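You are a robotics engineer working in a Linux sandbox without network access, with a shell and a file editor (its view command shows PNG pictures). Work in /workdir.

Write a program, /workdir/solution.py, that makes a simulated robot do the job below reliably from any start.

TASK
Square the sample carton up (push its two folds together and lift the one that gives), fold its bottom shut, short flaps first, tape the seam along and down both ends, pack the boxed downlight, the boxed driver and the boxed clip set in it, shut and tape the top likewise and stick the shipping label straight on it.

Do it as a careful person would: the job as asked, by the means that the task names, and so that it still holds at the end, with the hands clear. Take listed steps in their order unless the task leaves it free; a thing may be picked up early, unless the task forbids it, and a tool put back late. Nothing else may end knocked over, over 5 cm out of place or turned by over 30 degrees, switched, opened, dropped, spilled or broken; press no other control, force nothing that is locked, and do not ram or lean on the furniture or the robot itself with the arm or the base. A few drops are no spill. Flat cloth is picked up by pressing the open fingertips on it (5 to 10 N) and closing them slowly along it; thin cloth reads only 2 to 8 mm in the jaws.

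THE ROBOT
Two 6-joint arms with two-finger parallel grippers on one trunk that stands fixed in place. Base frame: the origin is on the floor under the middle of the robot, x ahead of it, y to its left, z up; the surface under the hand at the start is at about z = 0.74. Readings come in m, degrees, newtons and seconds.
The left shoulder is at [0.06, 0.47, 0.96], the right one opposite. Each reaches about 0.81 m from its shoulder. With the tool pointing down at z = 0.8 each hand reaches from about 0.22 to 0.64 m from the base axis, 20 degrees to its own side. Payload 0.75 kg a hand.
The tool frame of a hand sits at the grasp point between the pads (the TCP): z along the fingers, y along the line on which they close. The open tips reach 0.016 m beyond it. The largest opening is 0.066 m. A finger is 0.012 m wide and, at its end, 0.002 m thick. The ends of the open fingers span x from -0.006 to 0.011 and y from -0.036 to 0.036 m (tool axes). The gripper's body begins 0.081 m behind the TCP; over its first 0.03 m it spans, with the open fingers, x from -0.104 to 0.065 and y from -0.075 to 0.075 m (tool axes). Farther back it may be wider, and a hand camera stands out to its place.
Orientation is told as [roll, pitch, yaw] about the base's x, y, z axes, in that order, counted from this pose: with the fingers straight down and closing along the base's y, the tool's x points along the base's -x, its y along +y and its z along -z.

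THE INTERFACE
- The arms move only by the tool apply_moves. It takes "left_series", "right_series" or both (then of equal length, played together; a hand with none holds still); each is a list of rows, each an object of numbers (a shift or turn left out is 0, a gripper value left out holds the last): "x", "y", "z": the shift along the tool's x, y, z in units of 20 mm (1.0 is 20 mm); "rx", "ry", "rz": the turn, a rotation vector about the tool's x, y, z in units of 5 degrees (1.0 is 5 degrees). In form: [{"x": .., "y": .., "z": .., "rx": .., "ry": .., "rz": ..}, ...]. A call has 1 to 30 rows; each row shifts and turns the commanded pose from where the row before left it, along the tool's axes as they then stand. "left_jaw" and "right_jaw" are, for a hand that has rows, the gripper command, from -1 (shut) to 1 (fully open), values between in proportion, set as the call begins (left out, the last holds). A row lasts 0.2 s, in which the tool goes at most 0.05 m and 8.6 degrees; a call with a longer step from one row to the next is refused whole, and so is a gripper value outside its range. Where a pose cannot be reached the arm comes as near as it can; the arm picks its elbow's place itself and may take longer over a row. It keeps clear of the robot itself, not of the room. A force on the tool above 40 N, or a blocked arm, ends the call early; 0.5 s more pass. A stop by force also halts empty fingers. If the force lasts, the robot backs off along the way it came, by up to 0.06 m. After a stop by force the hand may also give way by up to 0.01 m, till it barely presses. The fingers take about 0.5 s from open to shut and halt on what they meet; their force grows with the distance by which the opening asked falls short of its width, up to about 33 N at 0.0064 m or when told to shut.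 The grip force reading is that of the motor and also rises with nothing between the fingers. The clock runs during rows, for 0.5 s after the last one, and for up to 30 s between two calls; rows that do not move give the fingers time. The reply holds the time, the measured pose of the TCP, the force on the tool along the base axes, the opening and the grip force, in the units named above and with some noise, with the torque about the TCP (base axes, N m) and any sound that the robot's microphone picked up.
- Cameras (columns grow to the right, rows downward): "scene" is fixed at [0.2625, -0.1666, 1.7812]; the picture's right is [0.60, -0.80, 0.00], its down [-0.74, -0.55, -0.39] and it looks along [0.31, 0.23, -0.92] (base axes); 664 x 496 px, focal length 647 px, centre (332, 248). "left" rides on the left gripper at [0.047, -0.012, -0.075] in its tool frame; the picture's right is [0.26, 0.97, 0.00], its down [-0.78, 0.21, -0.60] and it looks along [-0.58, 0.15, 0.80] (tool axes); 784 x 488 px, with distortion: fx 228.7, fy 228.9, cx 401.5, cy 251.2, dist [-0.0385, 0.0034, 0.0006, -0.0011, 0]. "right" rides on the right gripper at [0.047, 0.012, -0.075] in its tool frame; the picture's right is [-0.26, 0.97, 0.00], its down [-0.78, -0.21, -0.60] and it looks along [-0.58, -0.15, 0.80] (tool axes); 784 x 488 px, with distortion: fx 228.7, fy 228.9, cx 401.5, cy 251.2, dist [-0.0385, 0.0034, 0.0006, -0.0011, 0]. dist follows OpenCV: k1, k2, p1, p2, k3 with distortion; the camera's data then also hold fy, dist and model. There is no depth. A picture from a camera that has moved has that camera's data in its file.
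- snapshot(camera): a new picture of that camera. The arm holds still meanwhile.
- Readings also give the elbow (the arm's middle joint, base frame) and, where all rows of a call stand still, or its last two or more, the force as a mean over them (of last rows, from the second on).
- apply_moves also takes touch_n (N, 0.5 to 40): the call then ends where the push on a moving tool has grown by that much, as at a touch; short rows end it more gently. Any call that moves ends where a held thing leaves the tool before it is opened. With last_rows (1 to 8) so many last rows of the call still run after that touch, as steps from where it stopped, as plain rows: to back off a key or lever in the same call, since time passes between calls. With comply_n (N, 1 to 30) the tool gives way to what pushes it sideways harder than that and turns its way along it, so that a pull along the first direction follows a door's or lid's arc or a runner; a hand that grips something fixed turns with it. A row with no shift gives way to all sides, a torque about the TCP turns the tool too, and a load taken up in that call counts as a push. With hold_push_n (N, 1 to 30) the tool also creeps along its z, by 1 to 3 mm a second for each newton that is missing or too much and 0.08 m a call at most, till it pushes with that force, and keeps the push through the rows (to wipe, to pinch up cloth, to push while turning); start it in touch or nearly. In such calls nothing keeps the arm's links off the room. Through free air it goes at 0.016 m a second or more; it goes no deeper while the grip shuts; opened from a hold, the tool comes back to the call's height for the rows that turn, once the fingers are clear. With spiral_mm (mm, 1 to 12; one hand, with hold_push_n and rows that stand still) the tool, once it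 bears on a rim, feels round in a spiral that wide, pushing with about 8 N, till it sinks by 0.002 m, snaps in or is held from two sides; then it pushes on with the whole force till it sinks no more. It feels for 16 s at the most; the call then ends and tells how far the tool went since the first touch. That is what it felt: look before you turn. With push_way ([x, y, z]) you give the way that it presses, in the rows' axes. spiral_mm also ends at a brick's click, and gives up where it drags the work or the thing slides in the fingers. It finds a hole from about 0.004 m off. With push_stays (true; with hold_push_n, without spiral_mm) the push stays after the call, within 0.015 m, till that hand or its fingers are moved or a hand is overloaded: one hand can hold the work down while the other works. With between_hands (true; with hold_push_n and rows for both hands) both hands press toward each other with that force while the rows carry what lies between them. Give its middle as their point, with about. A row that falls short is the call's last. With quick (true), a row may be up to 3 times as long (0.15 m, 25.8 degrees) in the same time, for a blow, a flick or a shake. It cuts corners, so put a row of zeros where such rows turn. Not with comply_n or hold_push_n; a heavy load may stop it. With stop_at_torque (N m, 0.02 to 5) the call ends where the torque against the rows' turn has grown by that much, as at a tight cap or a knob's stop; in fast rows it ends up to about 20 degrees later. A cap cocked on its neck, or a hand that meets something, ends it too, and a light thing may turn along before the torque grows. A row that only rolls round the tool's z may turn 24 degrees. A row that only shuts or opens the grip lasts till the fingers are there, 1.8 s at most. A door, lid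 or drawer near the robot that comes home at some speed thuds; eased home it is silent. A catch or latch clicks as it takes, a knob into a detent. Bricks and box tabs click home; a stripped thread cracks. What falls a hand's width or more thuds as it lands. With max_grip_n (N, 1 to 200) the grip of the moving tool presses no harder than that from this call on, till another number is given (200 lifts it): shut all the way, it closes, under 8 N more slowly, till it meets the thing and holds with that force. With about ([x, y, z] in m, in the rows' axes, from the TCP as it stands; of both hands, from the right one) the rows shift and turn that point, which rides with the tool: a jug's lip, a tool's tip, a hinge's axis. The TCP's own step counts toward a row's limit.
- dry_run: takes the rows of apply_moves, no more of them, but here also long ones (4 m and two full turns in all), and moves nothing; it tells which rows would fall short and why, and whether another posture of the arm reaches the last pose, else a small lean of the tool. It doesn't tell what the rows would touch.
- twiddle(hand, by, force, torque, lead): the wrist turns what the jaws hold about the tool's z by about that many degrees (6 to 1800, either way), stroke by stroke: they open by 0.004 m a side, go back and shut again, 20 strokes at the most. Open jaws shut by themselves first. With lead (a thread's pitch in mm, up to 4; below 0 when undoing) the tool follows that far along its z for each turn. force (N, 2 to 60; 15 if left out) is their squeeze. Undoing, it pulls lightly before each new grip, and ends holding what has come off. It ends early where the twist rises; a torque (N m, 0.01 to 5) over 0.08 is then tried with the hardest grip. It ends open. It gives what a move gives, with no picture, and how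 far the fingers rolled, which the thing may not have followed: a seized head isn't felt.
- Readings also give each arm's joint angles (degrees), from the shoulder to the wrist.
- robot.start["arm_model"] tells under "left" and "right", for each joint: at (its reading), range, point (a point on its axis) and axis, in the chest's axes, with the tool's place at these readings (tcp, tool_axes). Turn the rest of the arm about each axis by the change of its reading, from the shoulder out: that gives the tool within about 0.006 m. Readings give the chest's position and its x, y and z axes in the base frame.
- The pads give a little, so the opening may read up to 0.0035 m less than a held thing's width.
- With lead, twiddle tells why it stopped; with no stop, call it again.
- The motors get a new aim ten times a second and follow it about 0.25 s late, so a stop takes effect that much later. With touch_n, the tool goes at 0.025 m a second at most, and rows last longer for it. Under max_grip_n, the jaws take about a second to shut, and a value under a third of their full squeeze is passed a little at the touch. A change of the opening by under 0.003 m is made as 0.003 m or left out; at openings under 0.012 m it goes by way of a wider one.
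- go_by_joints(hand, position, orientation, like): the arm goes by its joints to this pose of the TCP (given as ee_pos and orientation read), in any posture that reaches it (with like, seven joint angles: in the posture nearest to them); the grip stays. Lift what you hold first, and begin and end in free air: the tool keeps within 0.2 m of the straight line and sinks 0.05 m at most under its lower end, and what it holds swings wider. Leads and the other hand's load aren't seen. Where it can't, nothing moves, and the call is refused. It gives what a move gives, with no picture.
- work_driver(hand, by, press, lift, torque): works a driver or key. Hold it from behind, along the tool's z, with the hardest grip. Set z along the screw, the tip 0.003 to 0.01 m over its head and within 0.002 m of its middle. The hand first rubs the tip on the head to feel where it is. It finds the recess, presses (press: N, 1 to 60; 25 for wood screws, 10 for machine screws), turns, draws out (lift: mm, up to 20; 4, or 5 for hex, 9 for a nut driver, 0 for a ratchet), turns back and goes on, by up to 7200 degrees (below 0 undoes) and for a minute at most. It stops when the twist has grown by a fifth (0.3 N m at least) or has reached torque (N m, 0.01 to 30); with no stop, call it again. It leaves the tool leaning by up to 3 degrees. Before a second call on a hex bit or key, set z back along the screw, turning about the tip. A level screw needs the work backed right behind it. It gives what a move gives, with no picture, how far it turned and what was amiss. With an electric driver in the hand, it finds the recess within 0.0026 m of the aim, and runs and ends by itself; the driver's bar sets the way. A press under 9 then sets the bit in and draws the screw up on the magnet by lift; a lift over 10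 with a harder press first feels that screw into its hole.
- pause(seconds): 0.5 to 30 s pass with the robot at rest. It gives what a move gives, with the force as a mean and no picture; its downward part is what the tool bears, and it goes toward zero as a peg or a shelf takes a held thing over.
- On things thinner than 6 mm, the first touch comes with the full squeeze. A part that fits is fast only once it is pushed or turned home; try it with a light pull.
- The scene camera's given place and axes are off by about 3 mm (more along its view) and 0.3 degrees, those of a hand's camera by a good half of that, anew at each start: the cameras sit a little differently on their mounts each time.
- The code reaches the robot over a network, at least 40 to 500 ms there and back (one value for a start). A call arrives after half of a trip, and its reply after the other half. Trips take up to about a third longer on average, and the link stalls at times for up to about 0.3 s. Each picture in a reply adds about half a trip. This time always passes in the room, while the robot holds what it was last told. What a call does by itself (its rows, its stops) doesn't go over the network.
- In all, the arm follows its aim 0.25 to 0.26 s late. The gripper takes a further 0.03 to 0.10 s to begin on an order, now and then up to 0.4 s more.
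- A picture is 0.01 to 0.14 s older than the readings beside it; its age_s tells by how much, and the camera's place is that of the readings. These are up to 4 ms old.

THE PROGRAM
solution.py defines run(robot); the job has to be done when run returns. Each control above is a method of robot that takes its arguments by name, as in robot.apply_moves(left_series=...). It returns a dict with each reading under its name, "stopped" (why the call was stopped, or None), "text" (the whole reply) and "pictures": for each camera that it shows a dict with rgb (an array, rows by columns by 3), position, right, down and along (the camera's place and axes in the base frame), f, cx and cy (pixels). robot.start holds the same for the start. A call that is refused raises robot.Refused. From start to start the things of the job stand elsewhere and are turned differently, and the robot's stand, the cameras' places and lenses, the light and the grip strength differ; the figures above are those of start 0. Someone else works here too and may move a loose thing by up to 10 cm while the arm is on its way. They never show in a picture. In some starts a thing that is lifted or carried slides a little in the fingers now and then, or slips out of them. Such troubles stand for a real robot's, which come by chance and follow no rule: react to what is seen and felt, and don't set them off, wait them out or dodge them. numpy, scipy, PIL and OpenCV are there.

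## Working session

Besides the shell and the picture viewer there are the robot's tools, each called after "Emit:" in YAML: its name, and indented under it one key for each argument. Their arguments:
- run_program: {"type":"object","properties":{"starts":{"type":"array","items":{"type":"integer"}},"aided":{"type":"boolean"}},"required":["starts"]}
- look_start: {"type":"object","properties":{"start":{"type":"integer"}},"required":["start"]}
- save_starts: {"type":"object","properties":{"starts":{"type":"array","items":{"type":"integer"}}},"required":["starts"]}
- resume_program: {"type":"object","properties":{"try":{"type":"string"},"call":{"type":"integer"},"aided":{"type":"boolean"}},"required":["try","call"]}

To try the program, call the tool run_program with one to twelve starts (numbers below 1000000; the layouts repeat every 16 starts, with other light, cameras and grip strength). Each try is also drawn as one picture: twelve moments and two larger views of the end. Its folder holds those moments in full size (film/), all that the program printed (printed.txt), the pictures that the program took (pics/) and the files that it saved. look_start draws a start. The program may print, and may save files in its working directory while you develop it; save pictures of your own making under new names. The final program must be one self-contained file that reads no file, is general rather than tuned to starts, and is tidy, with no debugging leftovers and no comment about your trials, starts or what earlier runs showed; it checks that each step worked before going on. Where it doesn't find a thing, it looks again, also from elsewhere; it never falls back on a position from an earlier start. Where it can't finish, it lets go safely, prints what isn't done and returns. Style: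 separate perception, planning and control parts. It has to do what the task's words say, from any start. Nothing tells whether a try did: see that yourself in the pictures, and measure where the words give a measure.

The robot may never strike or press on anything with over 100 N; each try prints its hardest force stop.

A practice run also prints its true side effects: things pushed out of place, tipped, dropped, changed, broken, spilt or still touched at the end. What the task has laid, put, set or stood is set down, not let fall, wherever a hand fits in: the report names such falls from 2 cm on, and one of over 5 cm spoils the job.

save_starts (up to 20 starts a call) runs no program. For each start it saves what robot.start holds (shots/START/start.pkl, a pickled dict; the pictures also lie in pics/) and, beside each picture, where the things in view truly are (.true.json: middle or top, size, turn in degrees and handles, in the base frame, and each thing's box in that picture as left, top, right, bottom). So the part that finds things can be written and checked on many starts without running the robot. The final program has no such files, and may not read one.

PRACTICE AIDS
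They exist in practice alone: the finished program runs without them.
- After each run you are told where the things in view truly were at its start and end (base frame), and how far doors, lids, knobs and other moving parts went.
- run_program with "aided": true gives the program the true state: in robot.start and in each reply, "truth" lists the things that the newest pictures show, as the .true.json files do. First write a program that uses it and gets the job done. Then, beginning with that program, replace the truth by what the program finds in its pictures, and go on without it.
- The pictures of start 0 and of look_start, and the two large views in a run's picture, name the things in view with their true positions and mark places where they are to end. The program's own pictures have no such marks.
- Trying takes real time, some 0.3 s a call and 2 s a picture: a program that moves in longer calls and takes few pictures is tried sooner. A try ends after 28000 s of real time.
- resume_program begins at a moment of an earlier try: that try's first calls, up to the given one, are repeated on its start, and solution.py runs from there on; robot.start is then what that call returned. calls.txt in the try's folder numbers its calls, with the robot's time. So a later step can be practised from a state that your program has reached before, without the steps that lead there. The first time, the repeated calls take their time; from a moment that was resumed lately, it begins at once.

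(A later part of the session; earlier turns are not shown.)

```bash
cd /workdir && cat dev/src/10_geometry.py dev/src/20_shapes.py
```

```text
"""Squares up the sample carton, shuts and tapes it round the three boxes, and labels it.

The parts, in this order: geometry, the robot's and the things' shapes, perception, planning,
control, and the steps of the job. Units are metres, degrees, newtons and seconds.
"""
import itertools
import math
from dataclasses import dataclass, field, replace

import cv2
import numpy as np
from scipy.ndimage import map_coordinates
from scipy.optimize import least_squares
from scipy.spatial.transform import Rotation


class Trouble(Exception):
    """A step cannot go on as planned."""


class OutOfReach(Trouble):
    """An arm cannot take a pose or follow a path."""


# ======================================================================================
# Geometry
# ======================================================================================

X, Y, Z = np.eye(3)
ZERO = np.zeros(3)
TABLE = 0.74


def sin(angle):
    return math.sin(math.radians(angle))


def cos(angle):
    return math.cos(math.radians(angle))


def norm(vector):
    return float(np.linalg.norm(vector))


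def unit(vector):
    return np.asarray(vector, float) / norm(vector)


def cross(a, b):
    return np.array([a[1] * b[2] - a[2] * b[1], a[2] * b[0] - a[0] * b[2], a[0] * b[1] - a[1] * b[0]])


def wrap(angle, period=360.0):
    return (angle + period / 2) % period - period / 2


def bearing(vector):
    return math.degrees(math.atan2(vector[1], vector[0]))


def level(angle):
    """The horizontal direction with this bearing."""
    return np.array([cos(angle), sin(angle), 0.0])


def turn(axis, angle):
    """The rotation by an angle about a unit axis."""
    x, y, z = axis
    k = np.array([[0, -z, y], [z, 0, -x], [-y, x, 0]])
    return np.eye(3) + sin(angle) * k + (1 - cos(angle)) * k @ k


def spin(vector):
    """The rotation that a rotation vector stands for."""
    angle = norm(vector)
    return turn(np.asarray(vector) / angle, angle) if angle > 1e-9 else np.eye(3)


def rotvec(rotation):
    return Rotation.from_matrix(rotation).as_rotvec(degrees=True)


def axes_along(z, x):
    """Axes with this z, and with an x as near to the given one as can be."""
    z = unit(z)
    y = unit(cross(z, x))
    return np.column_stack([cross(y, z), y, z])


class Frame:
    """A place with axes (as columns). As a hand's aim it may carry a force and a torque to exert."""

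    def __init__(self, origin=ZERO, axes=np.eye(3), push=ZERO, twist=ZERO):
        self.origin, self.axes = np.array(origin, float), np.array(axes, float)
        self.push, self.twist = np.array(push, float), np.array(twist, float)

    def __matmul__(self, inner):
        return Frame(self.at(inner.origin), self.axes @ inner.axes, self.axes @ inner.push, self.axes @ inner.twist)

    @property
    def yaw(self):
        return bearing(self.axes[:, 0])

    def at(self, local):
        return self.origin + np.asarray(local, float) @ self.axes.T

    def local(self, point):
        return (np.asarray(point, float) - self.origin) @ self.axes

    def inverse(self):
        return Frame(-self.origin @ self.axes, self.axes.T)

    def shifted(self, shift):
        return Frame(self.origin + shift, self.axes, self.push, self.twist)

    def turned(self, rotation):
        return Frame(self.origin, rotation @ self.axes, self.push, self.twist)

    def nudged(self, change):
        """Shifted by the first three numbers and turned by the last three."""
        return self.shifted(change[:3]).turned(spin(change[3:]))

    def pushing(self, push=ZERO, twist=ZERO):
        return Frame(self.origin, self.axes, push, twist)

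    def offset_to(self, other):
        return np.r_[other.origin - self.origin, rotvec(other.axes @ self.axes.T)]

    def blend(self, other, share):
        return self.nudged(share * self.offset_to(other)).pushing(
            self.push + share * (other.push - self.push), self.twist + share * (other.twist - self.twist))


def standing(x, y, z, yaw):
    return Frame([x, y, z], turn(Z, yaw))


class Solids:
    """A set of blocks, each given as its centre, its axes and its half sizes."""

    def __init__(self, blocks):
        self.centres, self.axes, self.halves = (np.array(part, float) for part in zip(*blocks))

    def __add__(self, other):
        return Solids(self.blocks() + other.blocks())

    def blocks(self):
        return list(zip(self.centres, self.axes, self.halves))

    def placed(self, frame):
        return Solids(zip(frame.at(self.centres), frame.axes @ self.axes, self.halves))

    def points(self, which, local):
        """Points given by a block's number and by coordinates from -1 to 1 within it."""
        return self.centres[which] + np.einsum("nij,nj->ni", self.axes[which], local * self.halves[which])

    def skin(self, spacing=0.02):
        """Points spread over the blocks' faces."""
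        points = []
        for centre, axes, half in self.blocks():
            grid = np.array(list(itertools.product(*(np.linspace(-1, 1, int(2 * h / spacing) + 2) for h in half))))
            points.append(centre + (grid[np.abs(grid).max(1) == 1] * half) @ axes.T)
        return np.vstack(points)

    def distance(self, points):
        """How far each point is from the nearest block; below zero inside one."""
        beyond = np.abs(np.einsum("nbi,bij->nbj", points[:, None] - self.centres, self.axes)) - self.halves
        return (np.linalg.norm(np.maximum(beyond, 0), axis=2) + np.minimum(beyond.max(2), 0)).min(1)

    def hits(self, eye, rays):
        """How far each ray from the eye goes till it meets a block; infinite where it meets none."""
        start = np.einsum("bij,bi->bj", self.axes, eye - self.centres)
        way = np.einsum("bij,ni->nbj", self.axes, rays)
        way = np.where(np.abs(way) < 1e-12, 1e-12, way)
        a, b = (-self.halves - start) / way, (self.halves - start) / way
        near, far = np.minimum(a, b).max(2), np.maximum(a, b).min(2)
        return np.where((near < far) & (near > 0), near, np.inf).min(1)

    def outline(self, eye, spacing, gap):
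        """Samples of the outline seen from the eye, as arguments for points(), and the way out at each.

        Spacing and gap are angles of view, in radians; a slit narrower than the gap is no outline.
        """
        which, local, outward = [], [np.zeros((0, 3))], []
        for n, (centre, axes, half) in enumerate(self.blocks()):
            e = (eye - centre) @ axes
            for k, si, sj in itertools.product(range(3), (-1, 1), (-1, 1)):
                i, j = (k + 1) % 3, (k + 2) % 3
                count = int(2 * half[k] / (spacing * max(norm(e), 0.1)))
                if count and (si * e[i] > half[i]) != (sj * e[j] > half[j]):
                    u = np.zeros((count, 3))
                    u[:, i], u[:, j], u[:, k] = si, sj, (2 * np.arange(count) + 1) / count - 1
                    out = cross(u[0] * half - e, np.eye(3)[k])
                    which += [n] * count
                    local.append(u)
                    outward += [axes @ unit(out * math.copysign(1, out[i] * si + out[j] * sj))] * count
        which, local, outward = np.array(which, int), np.vstack(local), np.reshape(outward, (-1, 3))
        rays = self.points(which, local) - eye
        rays /= np.linalg.norm(rays, axis=1)[:, None]
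        free = np.all([np.isinf(self.hits(eye, rays + k * gap * outward)) for k in (0.15, 1.0, 2.5)], axis=0)
        return which[free], local[free], outward[free]


def block(low, high):
    low, high = np.array(low, float), np.array(high, float)
    return (low + high) / 2, np.eye(3), (high - low) / 2


def disc(x, y, radius, low, high, count=8):
    """An upright cylinder, as blocks that make a polygon."""
    half = [radius, radius * math.tan(math.pi / 2 / count), (high - low) / 2]
    return [([x, y, (low + high) / 2], turn(Z, 180 * k / count), half) for k in range(count)]


# ======================================================================================
# The robot's shape
# ======================================================================================

HANDS = ("left", "right")
SIDE = {"left": 1.0, "right": -1.0}
DOWN = np.diag([-1.0, 1.0, -1.0])
UPPER_ARM, FOREARM, WRIST_TO_TCP = np.array([0.0595, 0.0, 0.3]), 0.3, 0.2
JOINT_RANGES = np.array([[-175, 175], [-104, 70], [24, 178], [-175, 175], [-105, 126], [-175, 175]], float)
WIDEST = 0.066
FINGERTIP = Frame([0.0, 0.0, 0.015])


def shoulder(hand):
    return np.array([0.06, 0.47 * SIDE[hand], 0.96])


class Posture:
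    """Where an arm's parts are at given joint angles."""

    def __init__(self, hand, joints):
        s = SIDE[hand]
        waist = turn(Z, -s * joints[0])
        forearm = waist @ turn(Y, joints[1] + joints[2])
        rolled = forearm @ turn(Z, -s * joints[3])
        axes = rolled @ turn(Y, joints[4]) @ turn(Z, -s * joints[5])
        self.shoulder = shoulder(hand)
        self.elbow = self.shoulder + waist @ turn(Y, joints[1]) @ UPPER_ARM
        self.wrist = self.elbow + FOREARM * forearm[:, 2]
        self.tcp = Frame(self.wrist + WRIST_TO_TCP * axes[:, 2], axes)
        self.hinges = np.array([-s * Z, waist[:, 1], waist[:, 1], -s * forearm[:, 2], rolled[:, 1], -s * axes[:, 2]])

    def jacobian(self, point):
        """How a point of the hand shifts and turns for a radian of each joint."""
        pivots = np.array([self.shoulder] * 2 + [self.elbow] + [self.wrist] * 3)
        return np.vstack([np.cross(self.hinges, point - pivots).T, self.hinges.T])


def joint_solutions(hand, tcp):
    """The joint angles that give this pose, one set for each way of bending the wrist."""
    s, upper = SIDE[hand], norm(UPPER_ARM)
    wrist = tcp.at([0, 0, -WRIST_TO_TCP]) - shoulder(hand)
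    span = norm(wrist)
    if not 0.05 < span < upper + FOREARM:
        return []
    crook = math.degrees(math.atan2(UPPER_ARM[0], UPPER_ARM[2]))
    lift = math.degrees(math.atan2(norm(wrist[:2]), wrist[2])
                        - math.acos((upper ** 2 + span ** 2 - FOREARM ** 2) / (2 * upper * span))) - crook
    bend = 180 + crook - math.degrees(math.acos((upper ** 2 + FOREARM ** 2 - span ** 2) / (2 * upper * FOREARM)))
    m = (turn(Z, bearing(wrist)) @ turn(Y, lift + bend)).T @ tcp.axes
    nod, roll, last = math.degrees(math.acos(np.clip(m[2, 2], -1, 1))), bearing(m[:, 2]), bearing([-m[2, 0], m[2, 1]])
    return [np.array([-s * bearing(wrist), lift, bend, wrap(flip - s * roll), sign * nod, wrap(flip - s * last)])
            for flip, sign in ((0, 1), (180, -1))]


def joint_margin(joints):
    return float(min((joints - JOINT_RANGES[:, 0]).min(), (JOINT_RANGES[:, 1] - joints).min()))


def hand_solids(opening):
    """The hand in its tool frame: fingers, rail, body, cameras and wrist."""
    blocks = [block([-0.027, -0.077, -0.103], [0.027, 0.077, -0.078]),
              block([-0.043, -0.02, -0.14], [0.01, 0.02, -0.1]),
              block([-0.12, -0.028, -0.143], [-0.06, 0.028, -0.1]),
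              block([0.04, -0.025, -0.098], [0.064, 0.025, -0.076]),
              block([-0.04, -0.04, -0.23], [0.04, 0.04, -0.14])]
    for side, (low, high, wide, thick) in itertools.product(
            (-1, 1), ((0.005, 0.015, 0.007, 0.005), (-0.01, 0.005, 0.011, 0.01),
                      (-0.03, -0.01, 0.018, 0.017), (-0.078, -0.03, 0.028, 0.027))):
        blocks.append(([0, side * (opening + thick) / 2, (low + high) / 2], np.eye(3),
                       [wide, thick / 2, (high - low) / 2]))
    return Solids(blocks)


def arm_solids(hand, joints, opening):
    posture = Posture(hand, joints)
    links = [((a + b) / 2, axes_along(b - a, posture.hinges[1]), [thick, thick, norm(b - a) / 2])
             for a, b, thick in ((posture.shoulder, posture.elbow, 0.045), (posture.elbow, posture.wrist, 0.035))]
    return hand_solids(opening).placed(posture.tcp) + Solids(links)


# ======================================================================================
# The things' shapes
# ======================================================================================

LENGTH, WIDTH, BOARD, FLAP, FLAP_INSET = 0.24, 0.17, 0.0035, 0.086, 0.003
SHORT_HINGE, LONG_HINGE = 0.047, 0.0505
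LID = LONG_HINGE + BOARD
SHORT, LONG = slice(0, 2), slice(2, 4)


@dataclass
class Carton:
    """The carton about its middle: x along its length, y along its width, z toward its upper end.

    Flaps are counted +x, -x (short) and +y, -y (long); each has an angle from 0 (in line with its
    wall) to 90 (shut). The corner angle is 90 when the carton is square and near 0 when it is flat.
    """
    frame: Frame
    corner: float = 90.0
    upper: np.ndarray = field(default_factory=lambda: np.zeros(4))
    lower: np.ndarray = field(default_factory=lambda: np.zeros(4))

    @property
    def ground(self):
        """For a carton that lies: the frame under the middle of its lowest wall, y along its length."""
        middle = self.frame.at(self.walls()[3][0])
        return standing(*middle[:2], TABLE, self.frame.yaw - 90)

    def walls(self):
        """For each wall: the middle of its inner face, its outward normal, length and half height."""
        slant = np.array([-cos(self.corner), sin(self.corner), 0.0])
        end = cross(slant, Z)
        return [(X * LENGTH / 2, end, WIDTH, SHORT_HINGE), (-X * LENGTH / 2, -end, WIDTH, SHORT_HINGE),
                (slant * WIDTH / 2, Y, LENGTH, LONG_HINGE), (-slant * WIDTH / 2, -Y, LENGTH, LONG_HINGE)]

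    def solids(self):
        blocks = []
        for (middle, out, length, height), upper, lower in zip(self.walls(), self.upper, self.lower):
            along = cross(Z, out)
            blocks.append((middle + out * BOARD / 2, np.column_stack([out, along, Z]),
                           [BOARD / 2, length / 2, LONG_HINGE]))
            for up, angle in ((Z, upper), (-Z, lower)):
                way, face = up * cos(angle) - out * sin(angle), out * cos(angle) + up * sin(angle)
                blocks.append((middle + up * height + way * FLAP / 2 + face * BOARD / 2,
                               np.column_stack([face, along, way]), [BOARD / 2, length / 2 - FLAP_INSET, FLAP / 2]))
        return Solids(blocks).placed(self.frame)


def lying_carton(x, y, yaw, corner):
    """The carton on a long wall, with that wall's middle at x, y and the length along the yaw."""
    axes = np.column_stack([level(yaw), Z, cross(level(yaw), Z)])
    middle = Frame([x, y, TABLE + BOARD], axes).at(np.array([-cos(corner), sin(corner), 0]) * WIDTH / 2)
    return Carton(Frame(middle, axes), corner)


def flat_carton(x, y, yaw):
    """The carton as it comes, folded flat, with its middle at x, y."""
    return lying_carton(*(np.array([x, y]) + level(yaw)[:2] * WIDTH / 2), yaw, 2.0)


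def upright_carton(x, y, yaw, corner=90.0, upper=(0, 0, 0, 0), closed_below=False):
    """The carton on end: on the edges of its lower flaps, or on these flaps shut."""
    height = TABLE + (LID if closed_below else LONG_HINGE + FLAP)
    return Carton(standing(x, y, height, yaw), corner, np.array(upper, float), np.full(4, 90.0 * closed_below))


BOX_SIZES = {"downlight": (0.165, 0.055, 0.042), "driver": (0.12, 0.046, 0.032), "clip set": (0.075, 0.05, 0.03)}


@dataclass
class Box:
    """A box about its middle, x along its length; its size is given as it lies."""
    frame: Frame
    size: np.ndarray

    @property
    def floor(self):
        return self.frame.origin[2] - self.size[2] / 2

    def solids(self):
        return Solids([(self.frame.origin, self.frame.axes, self.size / 2)])


def lying_box(size, x, y, yaw, floor=TABLE):
    return Box(standing(x, y, floor + size[2] / 2, yaw), np.array(size))


# The tape gun about the middle of its bulk: x from handle to roller, y toward the roll, z across the tape.
GUN_HALF_WIDTH = 0.029
ROLLER, ROLLER_RADIUS = np.array([0.1425, -0.0515, 0.0]), 0.011
ROLL = (0.0365, 0.0102)
GUN_HANDLE = Solids([block([-0.152, -0.0264, -0.0147], [-0.024, -0.006, 0.0147])])
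GUN_HUBS = [Solids(disc(*ROLL, 0.036, z - 0.0005, z + 0.0005)) for z in (0.025, -0.025)]
GUN_ROLL = Solids(disc(*ROLL, 0.053, -0.025, 0.025))
GUN_BULK = GUN_HANDLE + GUN_ROLL + Solids([block([-0.03, -0.03, -0.029], [0.09, 0.01, 0.025]),
                                           block([0.09, -0.063, -0.029], [0.154, -0.015, 0.027])])


def lying_gun(x, y, yaw, over=False):
    return Frame([x, y, TABLE + GUN_HALF_WIDTH], turn(Z, yaw) @ turn(X, 180 * over))


# The label about its middle, x pointing along it toward its feeder.
LABEL_HALF = np.array([0.057, 0.038, 0.0002])
LABEL = Solids([block(-LABEL_HALF, LABEL_HALF)])
FEEDER_HEIGHT = 0.075
FEEDER = Solids([block([-0.034, -0.06, -FEEDER_HEIGHT], [0.086, 0.06, 0.0])])

# The leaflet about the middle of its foot; it leans back along x.
LEAFLET_HALF = 0.21
LEAFLET = Solids([block([0.0, -LEAFLET_HALF, 0.0], [0.05, LEAFLET_HALF, 0.32])]).placed(Frame(axes=turn(Y, 33)))
```

```bash
cd /workdir && cat dev/src/30_perception.py
```

```text
# ======================================================================================
# Perception: pictures, colours and outlines
# ======================================================================================

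@dataclass(frozen=True)
class Colour:
    """A colour as log(R/G) and log(G/B), counted from the table's, which cancels light and cast."""
    chroma: tuple
    stray: float
    strongest: float = 3.5
    dimmest: float = 0.28
    on_dark: bool = False
    stickers: bool = False


CARD = Colour((0.16, 0.19), 0.06)
WHITE = Colour((-0.033, -0.072), 0.045, strongest=2.8, dimmest=0.45)
PAPER = Colour((-0.045, -0.10), 0.05, strongest=2.0, dimmest=0.8, on_dark=True)
BLUE = Colour((-0.42, -0.5), 0.14, dimmest=0.15, stickers=True)
YELLOW = Colour((0.12, 1.05), 0.17, stickers=True)
RED = Colour((0.7, -0.03), 0.13, dimmest=0.2)
HUB = replace(RED, on_dark=True)
TAPE = Colour((0.36, 0.46), 0.1, dimmest=0.2)

# The top view of the table, on which pictures are laid out.
CELL = 0.004
PLAN_X, PLAN_Y = np.arange(0.12, 0.88, CELL), np.arange(-0.66, 0.58, CELL)
GRID = np.dstack(np.meshgrid(PLAN_X, PLAN_Y, indexing="ij"))


class View:
    """One picture, with its colours, the place of its camera, and each arm's joints and opening."""

    def __init__(self, camera, picture, arms):
        self.camera, self.arms = camera, arms
        axes = Rotation.from_matrix(np.column_stack([picture[k] for k in ("right", "down", "along")])).as_matrix()
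        self.given = self.frame = Frame(picture["position"], axes)
        self.focal = np.array([picture["f"], picture.get("fy", picture["f"])])
        self.centre = np.array([picture["cx"], picture["cy"]]) - 0.5
        self.distortion = np.array(picture.get("dist", [0.0] * 5), float)
        soft = cv2.GaussianBlur(np.asarray(picture["rgb"], np.float32)[..., :3], (0, 0), 0.7) + 4
        self.light, self.chroma = soft.mean(2), -np.diff(np.log(soft), axis=2)
        self.tint, self.level, self.bias = np.zeros(2), 160.0, 0.0
        self.clear = np.ones(self.light.shape, np.uint8)
        self.rgb = np.asarray(picture["rgb"])[..., :3]  #dev

    def project(self, points, frame=None):
        p = (frame or self.frame).local(np.atleast_2d(points))
        x, y = (p[:, :2] / np.maximum(p[:, 2:], 0.4 * np.linalg.norm(p, axis=1)[:, None])).T
        k1, k2, p1, p2, k3 = self.distortion
        r = x * x + y * y
        s = 1 + r * (k1 + r * (k2 + r * k3))
        bent = [x * s + 2 * p1 * x * y + p2 * (r + 2 * x * x), y * s + p1 * (r + 2 * y * y) + 2 * p2 * x * y]
        return np.column_stack(bent) * self.focal + self.centre

    def sees(self, points, border=3):
        p, at = self.frame.local(np.atleast_2d(points)), self.project(points)
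        inside = (at > border) & (at < np.array(self.light.shape[::-1]) - 1 - border)
        return (p[:, 2] > 0.42 * np.linalg.norm(p, axis=1)) & inside.all(1)

    def hide(self, solids):
        """Marks the pixels that these solids cover as telling nothing."""
        self.clear[:] = 1
        for part in solids.blocks():
            skin = Solids([part]).skin(0.03)
            ahead = self.frame.local(skin)[:, 2] > 0.003
            if ahead.sum() >= 3:
                cv2.fillConvexPoly(self.clear, cv2.convexHull(self.project(skin[ahead]).astype(np.int32)), 0)

    def shows(self, point):
        return bool(self.sees(point)[0] and self.clear[tuple(self.project(point)[0, ::-1].astype(int))])

    def plan(self, image, height):
        """The image laid out on the table's top view at a height; zero where it shows nothing."""
        points = np.insert(GRID, 2, height, axis=2).reshape(-1, 3)
        at = np.where(self.sees(points)[:, None], self.project(points), -9).astype(np.float32)
        return cv2.remap(image.astype(np.float32), at.reshape(len(PLAN_X), -1, 2), None, cv2.INTER_LINEAR)

    def guess_tint(self):
        """The table's colour, found as the one that stands beside the carton's in the picture."""
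        light, chroma = self.plan(self.light, TABLE), self.plan(self.chroma, TABLE)
        chroma = chroma[light > 70]
        bins = np.arange(-0.205, 0.6, 0.01)
        counts = cv2.GaussianBlur(np.histogram2d(*chroma.T, bins=[bins, bins])[0], (0, 0), 1.5)
        da, db = (round(c / 0.01) for c in CARD.chroma)
        both = counts[:-da, :-db] * counts[da:, db:]
        tint = bins[list(np.unravel_index(both.argmax(), both.shape))] + 0.005
        card = chroma[(np.abs(chroma - tint - CARD.chroma) < 0.05).all(1)]
        return np.median(card, 0) - CARD.chroma if len(card) > 300 else np.full(2, np.nan)

    def set_tint(self, tint):
        self.tint = tint
        table = self.light[self.bare_table()]
        if len(table) > 2000:
            self.level = float(np.percentile(table, 60))

    def bare_table(self):
        return (np.abs(self.chroma - self.tint) < [0.045, 0.055]).all(2) & (self.light > 75)

    def layer(self, colour):
        """For each pixel, how much it has of the colour, and how sure that is: the robot is dark."""
        a, b = np.moveaxis(self.chroma - self.tint.astype(np.float32), 2, 0)
        ca, cb = colour.chroma
        size = math.hypot(ca, cb)
        along, across = (ca * a + cb * b) / size ** 2, (cb * a - ca * b) / size
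        light = self.light / self.level
        share = (np.clip(along, 0, 1) * np.clip(2 - np.abs(across) / colour.stray / (0.7 + 0.3 * np.abs(along)), 0, 1)
                 * np.clip(2 * (colour.strongest - along) + 1, 0, 1) * np.clip((light - colour.dimmest) / 0.1 + 1, 0, 1))
        if colour.stickers:
            around = cv2.morphologyEx((share > 0.6).astype(np.uint8), cv2.MORPH_CLOSE, np.ones((3, 3), np.uint8))
            outlines = cv2.findContours(around, cv2.RETR_EXTERNAL, cv2.CHAIN_APPROX_SIMPLE)[0]
            around = cv2.drawContours(around, [cv2.convexHull(outline) for outline in outlines], -1, 1, -1)
            share = np.maximum(share, cv2.erode(around, np.ones((3, 3), np.uint8)))
        sure = np.maximum(np.clip((light - max(colour.dimmest, 0.42)) / 0.1 + 0.5, 0, 1), share > 0.8)
        return share, self.clear * (np.ones_like(sure) if colour.on_dark else sure)


class Edges:
    """Where a colour really ends in a view, near samples of the outline that some solids would have."""
    FLANK = 4

    def __init__(self, view, layer, solids, reach, screen=None):
        eye, focal = view.frame.origin, view.focal[0]
        which, local, outward = solids.outline(eye, 6 / focal, 1.5 / focal)
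        rays = solids.points(which, local) - eye
        keep = view.sees(eye + rays)
        if screen is not None:
            keep &= screen.hits(eye, rays) > 0.995
        which, local, outward, rays = which[keep], local[keep], outward[keep], rays[keep]
        at = view.project(eye + rays)
        normal = (view.project(eye + rays + 1e-4 * np.cross(outward, rays)) - at)[:, ::-1] * [1, -1]
        normal *= np.sign(((view.project(eye + rays + 1e-4 * outward) - at) * normal).sum(1))[:, None]
        normal /= np.linalg.norm(normal, axis=1)[:, None] + 1e-12
        found, good, plain = self.scan(layer, at, normal, reach)
        self.view, self.expected = view, int((plain | good).sum())
        self.which, self.local, self.normal = which[good], local[good], normal[good]
        self.found = (at + found[:, None] * normal)[good]

    def scan(self, layer, at, normal, reach):
        """Along each normal: how far out the step lies, whether it is one, and whether one could show."""
        w = self.FLANK
        steps = np.arange(-reach - w, reach + w + 1)
        line = (at[:, None] + steps[None, :, None] * normal[:, None])[..., ::-1].transpose(2, 0, 1)
        share, sure = (map_coordinates(image, line, order=1) for image in layer)
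        total = np.cumsum(np.pad((2 * share - 1) * sure, ((0, 0), (1, 0))), 1)
        mid = np.arange(w, len(steps) - w)
        score = (total[:, mid] - total[:, mid - w] - total[:, mid + w + 1] + total[:, mid + 1]) / (2 * w)
        best = np.argmax(score - 0.15 * np.abs(steps[mid]) / reach, 1)
        rows, window = np.arange(len(best))[:, None], mid[best][:, None] + np.arange(-w, w + 1)
        step = share[rows, window]
        high, low = step[:, :2].mean(1)[:, None], step[:, -2:].mean(1)[:, None]
        width = np.clip((step[:, 1:-1] - low) / np.maximum(high - low, 0.1), -0.2, 1.2).sum(1)
        good = (score[rows[:, 0], best] > 0.5) & (sure[rows, window].min(1) > 0.3)
        return steps[mid[best]] - w + 0.5 + width, good, sure[:, reach:reach + 2 * w + 1].min(1) > 0.5

    def misses(self, solids, frame=None):
        """By how many pixels the outline of the solids lies outside the edges found."""
        at = self.view.project(solids.points(self.which, self.local), frame)
        return ((at - self.found) * self.normal).sum(1) - self.view.bias


def robust_fit(misses, numbers, prior, spread, noise):
    """The numbers near the prior that make most misses small, and how uncertain each of them stays."""
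    for _ in range(2):
        miss = misses(numbers)
        slope = np.column_stack([(misses(numbers + 1e-3 * step) - miss) / 1e-3 for step in np.diag(spread)])
        change = np.zeros(len(numbers))
        for widen in (4, 3, 2, 1.5, 1, 1, 1):
            weight = 0.3 / ((widen * noise) ** 2 + (miss + slope @ change) ** 2)
            normal = slope.T @ (weight[:, None] * slope) + np.eye(len(numbers))
            change = np.linalg.solve(normal, (prior - numbers) / spread - slope.T @ (weight * miss))
        numbers = numbers + change * spread
    return numbers, np.sqrt(np.diag(np.linalg.inv(normal))) * spread


@dataclass
class Fit:
    """A fitted shape: its numbers, their uncertainty, and how much of its outline the pictures bear out."""
    numbers: np.ndarray
    doubt: np.ndarray
    matched: int
    expected: int

    @property
    def share(self):
        return self.matched / max(self.expected, 1)

    @property
    def merit(self):
        return self.matched - 0.5 * (self.expected - self.matched)


def fit_outline(views, colours, shape, prior, spread, reaches=(12, 6, 4), screen=None):
    """Fits the numbers from which shape() makes solids, one set for each colour, to the views."""
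    prior, spread = np.array(prior, float), np.array(spread, float)
    layers = [(view, k, view.layer(colour)) for view in views for k, colour in enumerate(colours)]
    numbers = prior

    def misses(values):
        parts = shape(values)
        return np.concatenate([found.misses(parts[k]) for k, found in edges])

    for reach in reaches:
        solids = shape(numbers)
        screens = [[part for part in solids + [screen] if part is not None and part is not own] for own in solids]
        edges = [(k, Edges(view, layer, solids[k], reach, sum(screens[k][1:], screens[k][0]) if screens[k] else None))
                 for view, k, layer in layers]
        numbers, doubt = robust_fit(misses, numbers, prior, spread, max(0.5, reach / 8))
    return Fit(numbers, doubt, int((np.abs(misses(numbers)) < 1.8).sum()), sum(found.expected for _, found in edges))


def shadow(solids, eye, height, middle, radius=None):
    """What the solids cover on the top view at a height, seen from the eye, in cells round the middle."""
    corners = np.array(list(itertools.product((-1, 1), repeat=3)))
    cells = []
    for centre, axes, half in solids.blocks():
        rays = centre + (corners * half) @ axes.T - eye
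        spots = eye + rays * ((height - eye[2]) / np.minimum(rays[:, 2:], -0.03))
        cells.append(np.clip((spots - middle)[:, 1::-1] / CELL, -90, 90))
    radius = radius or int(np.abs(cells).max()) + 8
    image = np.zeros((2 * radius + 1, 2 * radius + 1), np.uint8)
    for spots in cells:
        cv2.fillConvexPoly(image, cv2.convexHull(np.rint((spots + radius) * 8).astype(np.int32)), 1, shift=3)
    return image


def peaks(scores, yaws, count):
    """The x, y and yaw of the highest scores on the top view, well apart from each other."""
    places = []
    while len(places) < count and scores.max() > 0:
        k, i, j = np.unravel_index(scores.argmax(), scores.shape)
        places.append(np.array([PLAN_X[i], PLAN_Y[j], yaws[k]]))
        scores[:, np.hypot(*(GRID - places[-1][:2]).T).T < 0.05] = 0
    return places


def cover_score(plan, solids, eye, height, middle):
    """For each cell: how well the solids, moved there from the middle, cover what the plan holds."""
    inside = shadow(solids, eye, height, middle)
    rim = cv2.dilate(inside, np.ones((7, 7), np.uint8)) - inside
    core = cv2.erode(inside, np.ones((9, 9), np.uint8))
    return cv2.filter2D(plan, -1, (inside - 0.7 * core - rim).astype(np.float32), borderType=cv2.BORDER_CONSTANT)


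def evidence(view, colour, height):
    share, sure = view.layer(colour)
    return view.plan((2 * share - 1) * sure, height)


def search_table(views, colours, shape, height, yaws, count):
    """The likeliest places of a low thing, from a top view in which the steepest looks count most."""
    steep = [(1 + ((GRID - view.frame.origin[:2]) ** 2).sum(2) / (view.frame.origin[2] - height) ** 2) ** -3
             * view.plan(view.clear, height) for view in views]
    plans = [(sum(weight * evidence(view, colour, height) for view, weight in zip(views, steep))
              / (sum(steep) + 0.05)).astype(np.float32) for colour in colours]
    scores = [sum(cover_score(plan, solids, 100 * Z, height, ZERO) for plan, solids in zip(plans, shape([0, 0, yaw])))
              for yaw in yaws]
    return peaks(np.array(scores), yaws, count)


def search_near(views, colours, shape, height, yaws, near, within, count=1):
    """The likeliest places of a thing near a given one, from its outline as each camera would see it."""
    middle = np.r_[near[:2], height]
    plans = [(view.frame.origin, k, evidence(view, colour, height)) for view in views for k, colour in enumerate(colours)]
    scores = []
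    for yaw in yaws:
        parts = shape([*near[:2], yaw])
        scores.append(sum(cover_score(plan, parts[k], eye, height, middle) for eye, k, plan in plans))
    scores = np.array(scores)
    scores[:, np.hypot(*(GRID - near[:2]).T).T > within] = 0
    return peaks(scores, yaws, count)


# ======================================================================================
# Perception: where the hands and the cameras truly are
# ======================================================================================

class Calibration:
    """Each arm's joint offsets, foot and camera mount, the scene camera's error, and the cameras' colours."""
    ARM_SPREAD = [2, 0.6, 0.6, 3, 2, 4] + [0.003] * 3 + [0.0016] * 3 + [0.18] * 3
    SCENE_SPREAD = [0.004] * 3 + [0.3] * 3
    SPREAD = np.array(ARM_SPREAD * 2 + SCENE_SPREAD + [0.5] * 3)
    CAMERAS = HANDS + ("scene",)

    def __init__(self, numbers=None):
        self.numbers = np.zeros(len(self.SPREAD)) if numbers is None else numbers
        self.tints = {}

    def of_arm(self, hand):
        """Joint offsets, shift of the foot, error of the camera's mount."""
        first = HANDS.index(hand) * len(self.ARM_SPREAD)
        return np.split(self.numbers[first:first + len(self.ARM_SPREAD)], [6, 9])

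    def true_tcp(self, hand, joints):
        offsets, foot, _ = self.of_arm(hand)
        return Posture(hand, joints + offsets).tcp.shifted(foot)

    def camera_frame(self, view):
        if view.camera == "scene":
            return view.given.nudged(self.numbers[-9:-3])
        joints = view.arms[view.camera][0]
        mount = Posture(view.camera, joints).tcp.inverse() @ view.given
        return self.true_tcp(view.camera, joints) @ mount.nudged(self.of_arm(view.camera)[2])

    def edge_bias(self, view):
        return self.numbers[-3:][self.CAMERAS.index(view.camera)]

    def correct(self, view):
        view.frame, view.bias = self.camera_frame(view), self.edge_bias(view)
        left, right = (arm_solids(hand, joints + self.of_arm(hand)[0], opening).placed(Frame(self.of_arm(hand)[1]))
                       for hand, (joints, opening) in view.arms.items())
        view.hide(left + right)
        view.set_tint(self.tints[view.camera] if view.camera in self.tints else view.guess_tint())
        return view

    def learn_tints(self, views):
        for camera in {view.camera for view in views}:
            self.tints[camera] = np.nanmedian([view.guess_tint() for view in views if view.camera == camera], 0)


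def aim_camera(view, solids):
    """Moves a view's camera till the solids of card fit its picture; gives the edges that it then finds."""
    layer, start, change = view.layer(CARD), view.frame, np.zeros(6)
    for reach in (40, 25, 12, 6, 4):
        view.frame = start.nudged(change)
        edges = Edges(view, layer, solids, reach)
        change, _ = robust_fit(lambda c: edges.misses(solids, start.nudged(c)), change, np.zeros(6),
                               np.array([0.01] * 3 + [3.0] * 3), max(0.5, reach / 8))
    return edges


def calibrate(calibration, views, place):
    """Fits the calibration and the flat carton's x, y and yaw together, to views of that carton.

    Gives the carton's place and, for each view, the share of the outline that then fits.
    """
    def misses(values):
        trial, solids = Calibration(values[3:]), flat_carton(*values[:3]).solids()
        return np.concatenate([found.misses(solids, trial.camera_frame(found.view)) + found.view.bias
                               - trial.edge_bias(found.view) for found in edges])

    calibration.learn_tints(views)
    prior, spread = np.r_[place, np.zeros(len(Calibration.SPREAD))], np.r_[0.02, 0.02, 3.0, Calibration.SPREAD]
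    numbers = np.r_[place, calibration.numbers]
    edges = [aim_camera(calibration.correct(view), flat_carton(*place).solids()) for view in views]
    for noise, reach in ((3.0, 8), (0.8, 4), (0.4, 4)):
        numbers, _ = robust_fit(misses, numbers, prior, spread, noise)
        calibration.numbers, solids = numbers[3:], flat_carton(*numbers[:3]).solids()
        edges = [Edges(calibration.correct(view), view.layer(CARD), solids, reach) for view in views]
    return numbers[:3], [(np.abs(found.misses(solids)) < 1.5).sum() / max(found.expected, 30) for found in edges]


# ======================================================================================
# Perception: the things
# ======================================================================================

BOX_COLOURS = {"downlight": WHITE, "driver": BLUE, "clip set": YELLOW}
GUN_COLOURS = [RED, HUB, HUB, TAPE]


def nearest_views(views, point, count=7):
    return sorted((view for view in views if view.sees(point)[0]),
                  key=lambda view: norm(view.frame.origin - point) + 1.0 * (not view.shows(point)))[:count]


def fit_place(views, colours, shape, height, place):
    """The fit of x, y and yaw from a rough place, or None where the pictures do not bear it out."""
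    views = nearest_views(views, np.r_[place[:2], height])
    fit = views and fit_outline(views, colours, shape, place, [0.012, 0.012, 6])
    return fit if fit and fit.share > 0.65 and fit.matched >= 15 and fit.doubt[:2].max() < 0.003 else None


def locate(views, colours, shapes, height, yaws, near=None):
    """Finds a thing on the table, near a place or anywhere. It may lie in several ways, each with its shape.

    Gives the number of the way and the thing's x, y and yaw, or None.
    """
    def guesses(shape):
        for spot in search_table(views, colours, shape, height, yaws, 5) if near is None else [near]:
            yield spot
            close = nearest_views(views, np.r_[spot[:2], height], 3)
            yield from close and search_near(close, colours, shape, height, yaws, spot, 0.06 if near is None else 0.14)

    found = []
    for way, shape in enumerate(shapes):
        for guess in guesses(shape):
            fit = fit_place(views, colours, shape, height, guess)
            if fit:
                DEV.fit = fit if not found or fit.share > max(found)[0] else DEV.fit  #dev
                found.append((fit.share, way, tuple(fit.numbers)))
                if fit.share > 0.85:
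                    return way, fit.numbers
    return (max(found)[1], np.array(max(found)[2])) if found else None


def find_flat_carton(views, near=None):
    """The flat carton's x, y and yaw, or None."""
    found = locate(views, [CARD], [lambda v: [flat_carton(*v).solids()]], TABLE, np.arange(30, 151, 4), near)
    return found and found[1]


def find_box(views, name, near=None, floor=TABLE):
    """The named box where it lies, on a broad or on a narrow side, or None."""
    length, wide, high = BOX_SIZES[name]
    sizes = [(length, wide, high), (length, high, wide)]
    shapes = [lambda v, size=size: [lying_box(size, *v, floor).solids()] for size in sizes]
    found = locate(views, [BOX_COLOURS[name]], shapes, floor + 0.8 * high, np.arange(0, 180, 9), near)
    return found and lying_box(sizes[found[0]], *found[1], floor)


def gun_parts(frame):
    return [part.placed(frame) for part in [GUN_HANDLE, *GUN_HUBS, GUN_ROLL]]


def find_gun(views, near=None):
    """The frame of the tape gun where it lies on the table, on either side, or None."""
    shapes = [lambda v, over=over: gun_parts(lying_gun(*v, over)) for over in (False, True)]
    found = locate(views, GUN_COLOURS, shapes, TABLE + 0.045, np.arange(-180, 180, 8), near)
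    return found and lying_gun(*found[1], found[0])


def find_label(views):
    """The frame of the label on its feeder, or None. It is the white patch with the dark feeder round it."""
    height, yaws = TABLE + FEEDER_HEIGHT, np.arange(-60, 61, 6)
    paper = sum(view.plan(view.layer(PAPER)[0] * view.clear, height) for view in views)
    dark = sum(view.plan((view.light < 0.55 * view.level) * view.clear, height) for view in views)
    scores = []
    for yaw in yaws:
        white, feeder = (shadow(part.placed(standing(0, 0, height, yaw)), 100 * Z, height, ZERO, 32).astype(np.float32)
                         for part in (LABEL, FEEDER))
        scores.append(cv2.filter2D(paper, -1, white) * cv2.filter2D(dark, -1, feeder * (1 - white)))
    for place in peaks(np.array(scores), yaws, 5):
        fit = fit_place(views, [PAPER], lambda v: [LABEL.placed(standing(*v[:2], height, v[2]))], height, place)
        DEV.fit = fit  #dev
        if fit:
            return standing(*fit.numbers[:2], height, fit.numbers[2])
    return None


def find_table(views):
    """The table's front edge (x), its left edge (y), and a frame at the foot of the leaflet that stands on it."""
    votes = np.zeros(GRID.shape[:2])
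    for view in views:
        table = view.bare_table() | (view.layer(CARD)[0] > 0.6)
        votes += view.plan(np.where(table, 1.0, -0.5 * (view.light > 0.5 * view.level) - 0.02) * view.clear, TABLE)
    table = cv2.medianBlur((votes > 0).astype(np.uint8), 5) > 0
    front = PLAN_X[np.argmax(table[:, np.abs(PLAN_Y) < 0.35].mean(1) > 0.5)]
    left = PLAN_Y[::-1][np.argmax(table[np.abs(PLAN_X - 0.48) < 0.18].mean(0)[::-1] > 0.4)]
    yaws, scores = np.arange(-20, 21, 1.5), []
    for yaw in yaws:
        before, behind = (shadow(Solids([block([x, -LEAFLET_HALF, 0], [x + 0.012, LEAFLET_HALF, 0])]).placed(
            standing(0, 0, TABLE, yaw)), 100 * Z, TABLE, ZERO, 56).astype(np.float32) for x in (-0.014, 0.002))
        scores.append(cv2.filter2D(table.astype(np.float32), -1, before / before.sum() - behind / behind.sum()))
    x, y, yaw = peaks(np.array(scores) * (GRID[..., 0] > 0.5), yaws, 1)[0]
    return front, left, standing(x, y, TABLE, yaw)


def fit_carton(views, make, numbers, spread, height, screen=None, within=0.05):
    """Fits a carton that make() builds from numbers, of which the first three are x, y and yaw."""
    def shape(values):
        return [make(*values).solids()]

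    numbers = np.array(numbers, float)
    places = search_near(views, [CARD], lambda place: shape(np.r_[place, numbers[3:]]), height,
                         numbers[2] + np.arange(-20, 21, 4), numbers, within)
    fits = [fit_outline(views, [CARD], shape, np.r_[place, numbers[3:]], [0.012, 0.012, 6] + list(spread),
                        (14, 8, 5, 4), screen) for place in [numbers[:3]] + places]
    return max(fits, key=lambda fit: fit.merit)
```

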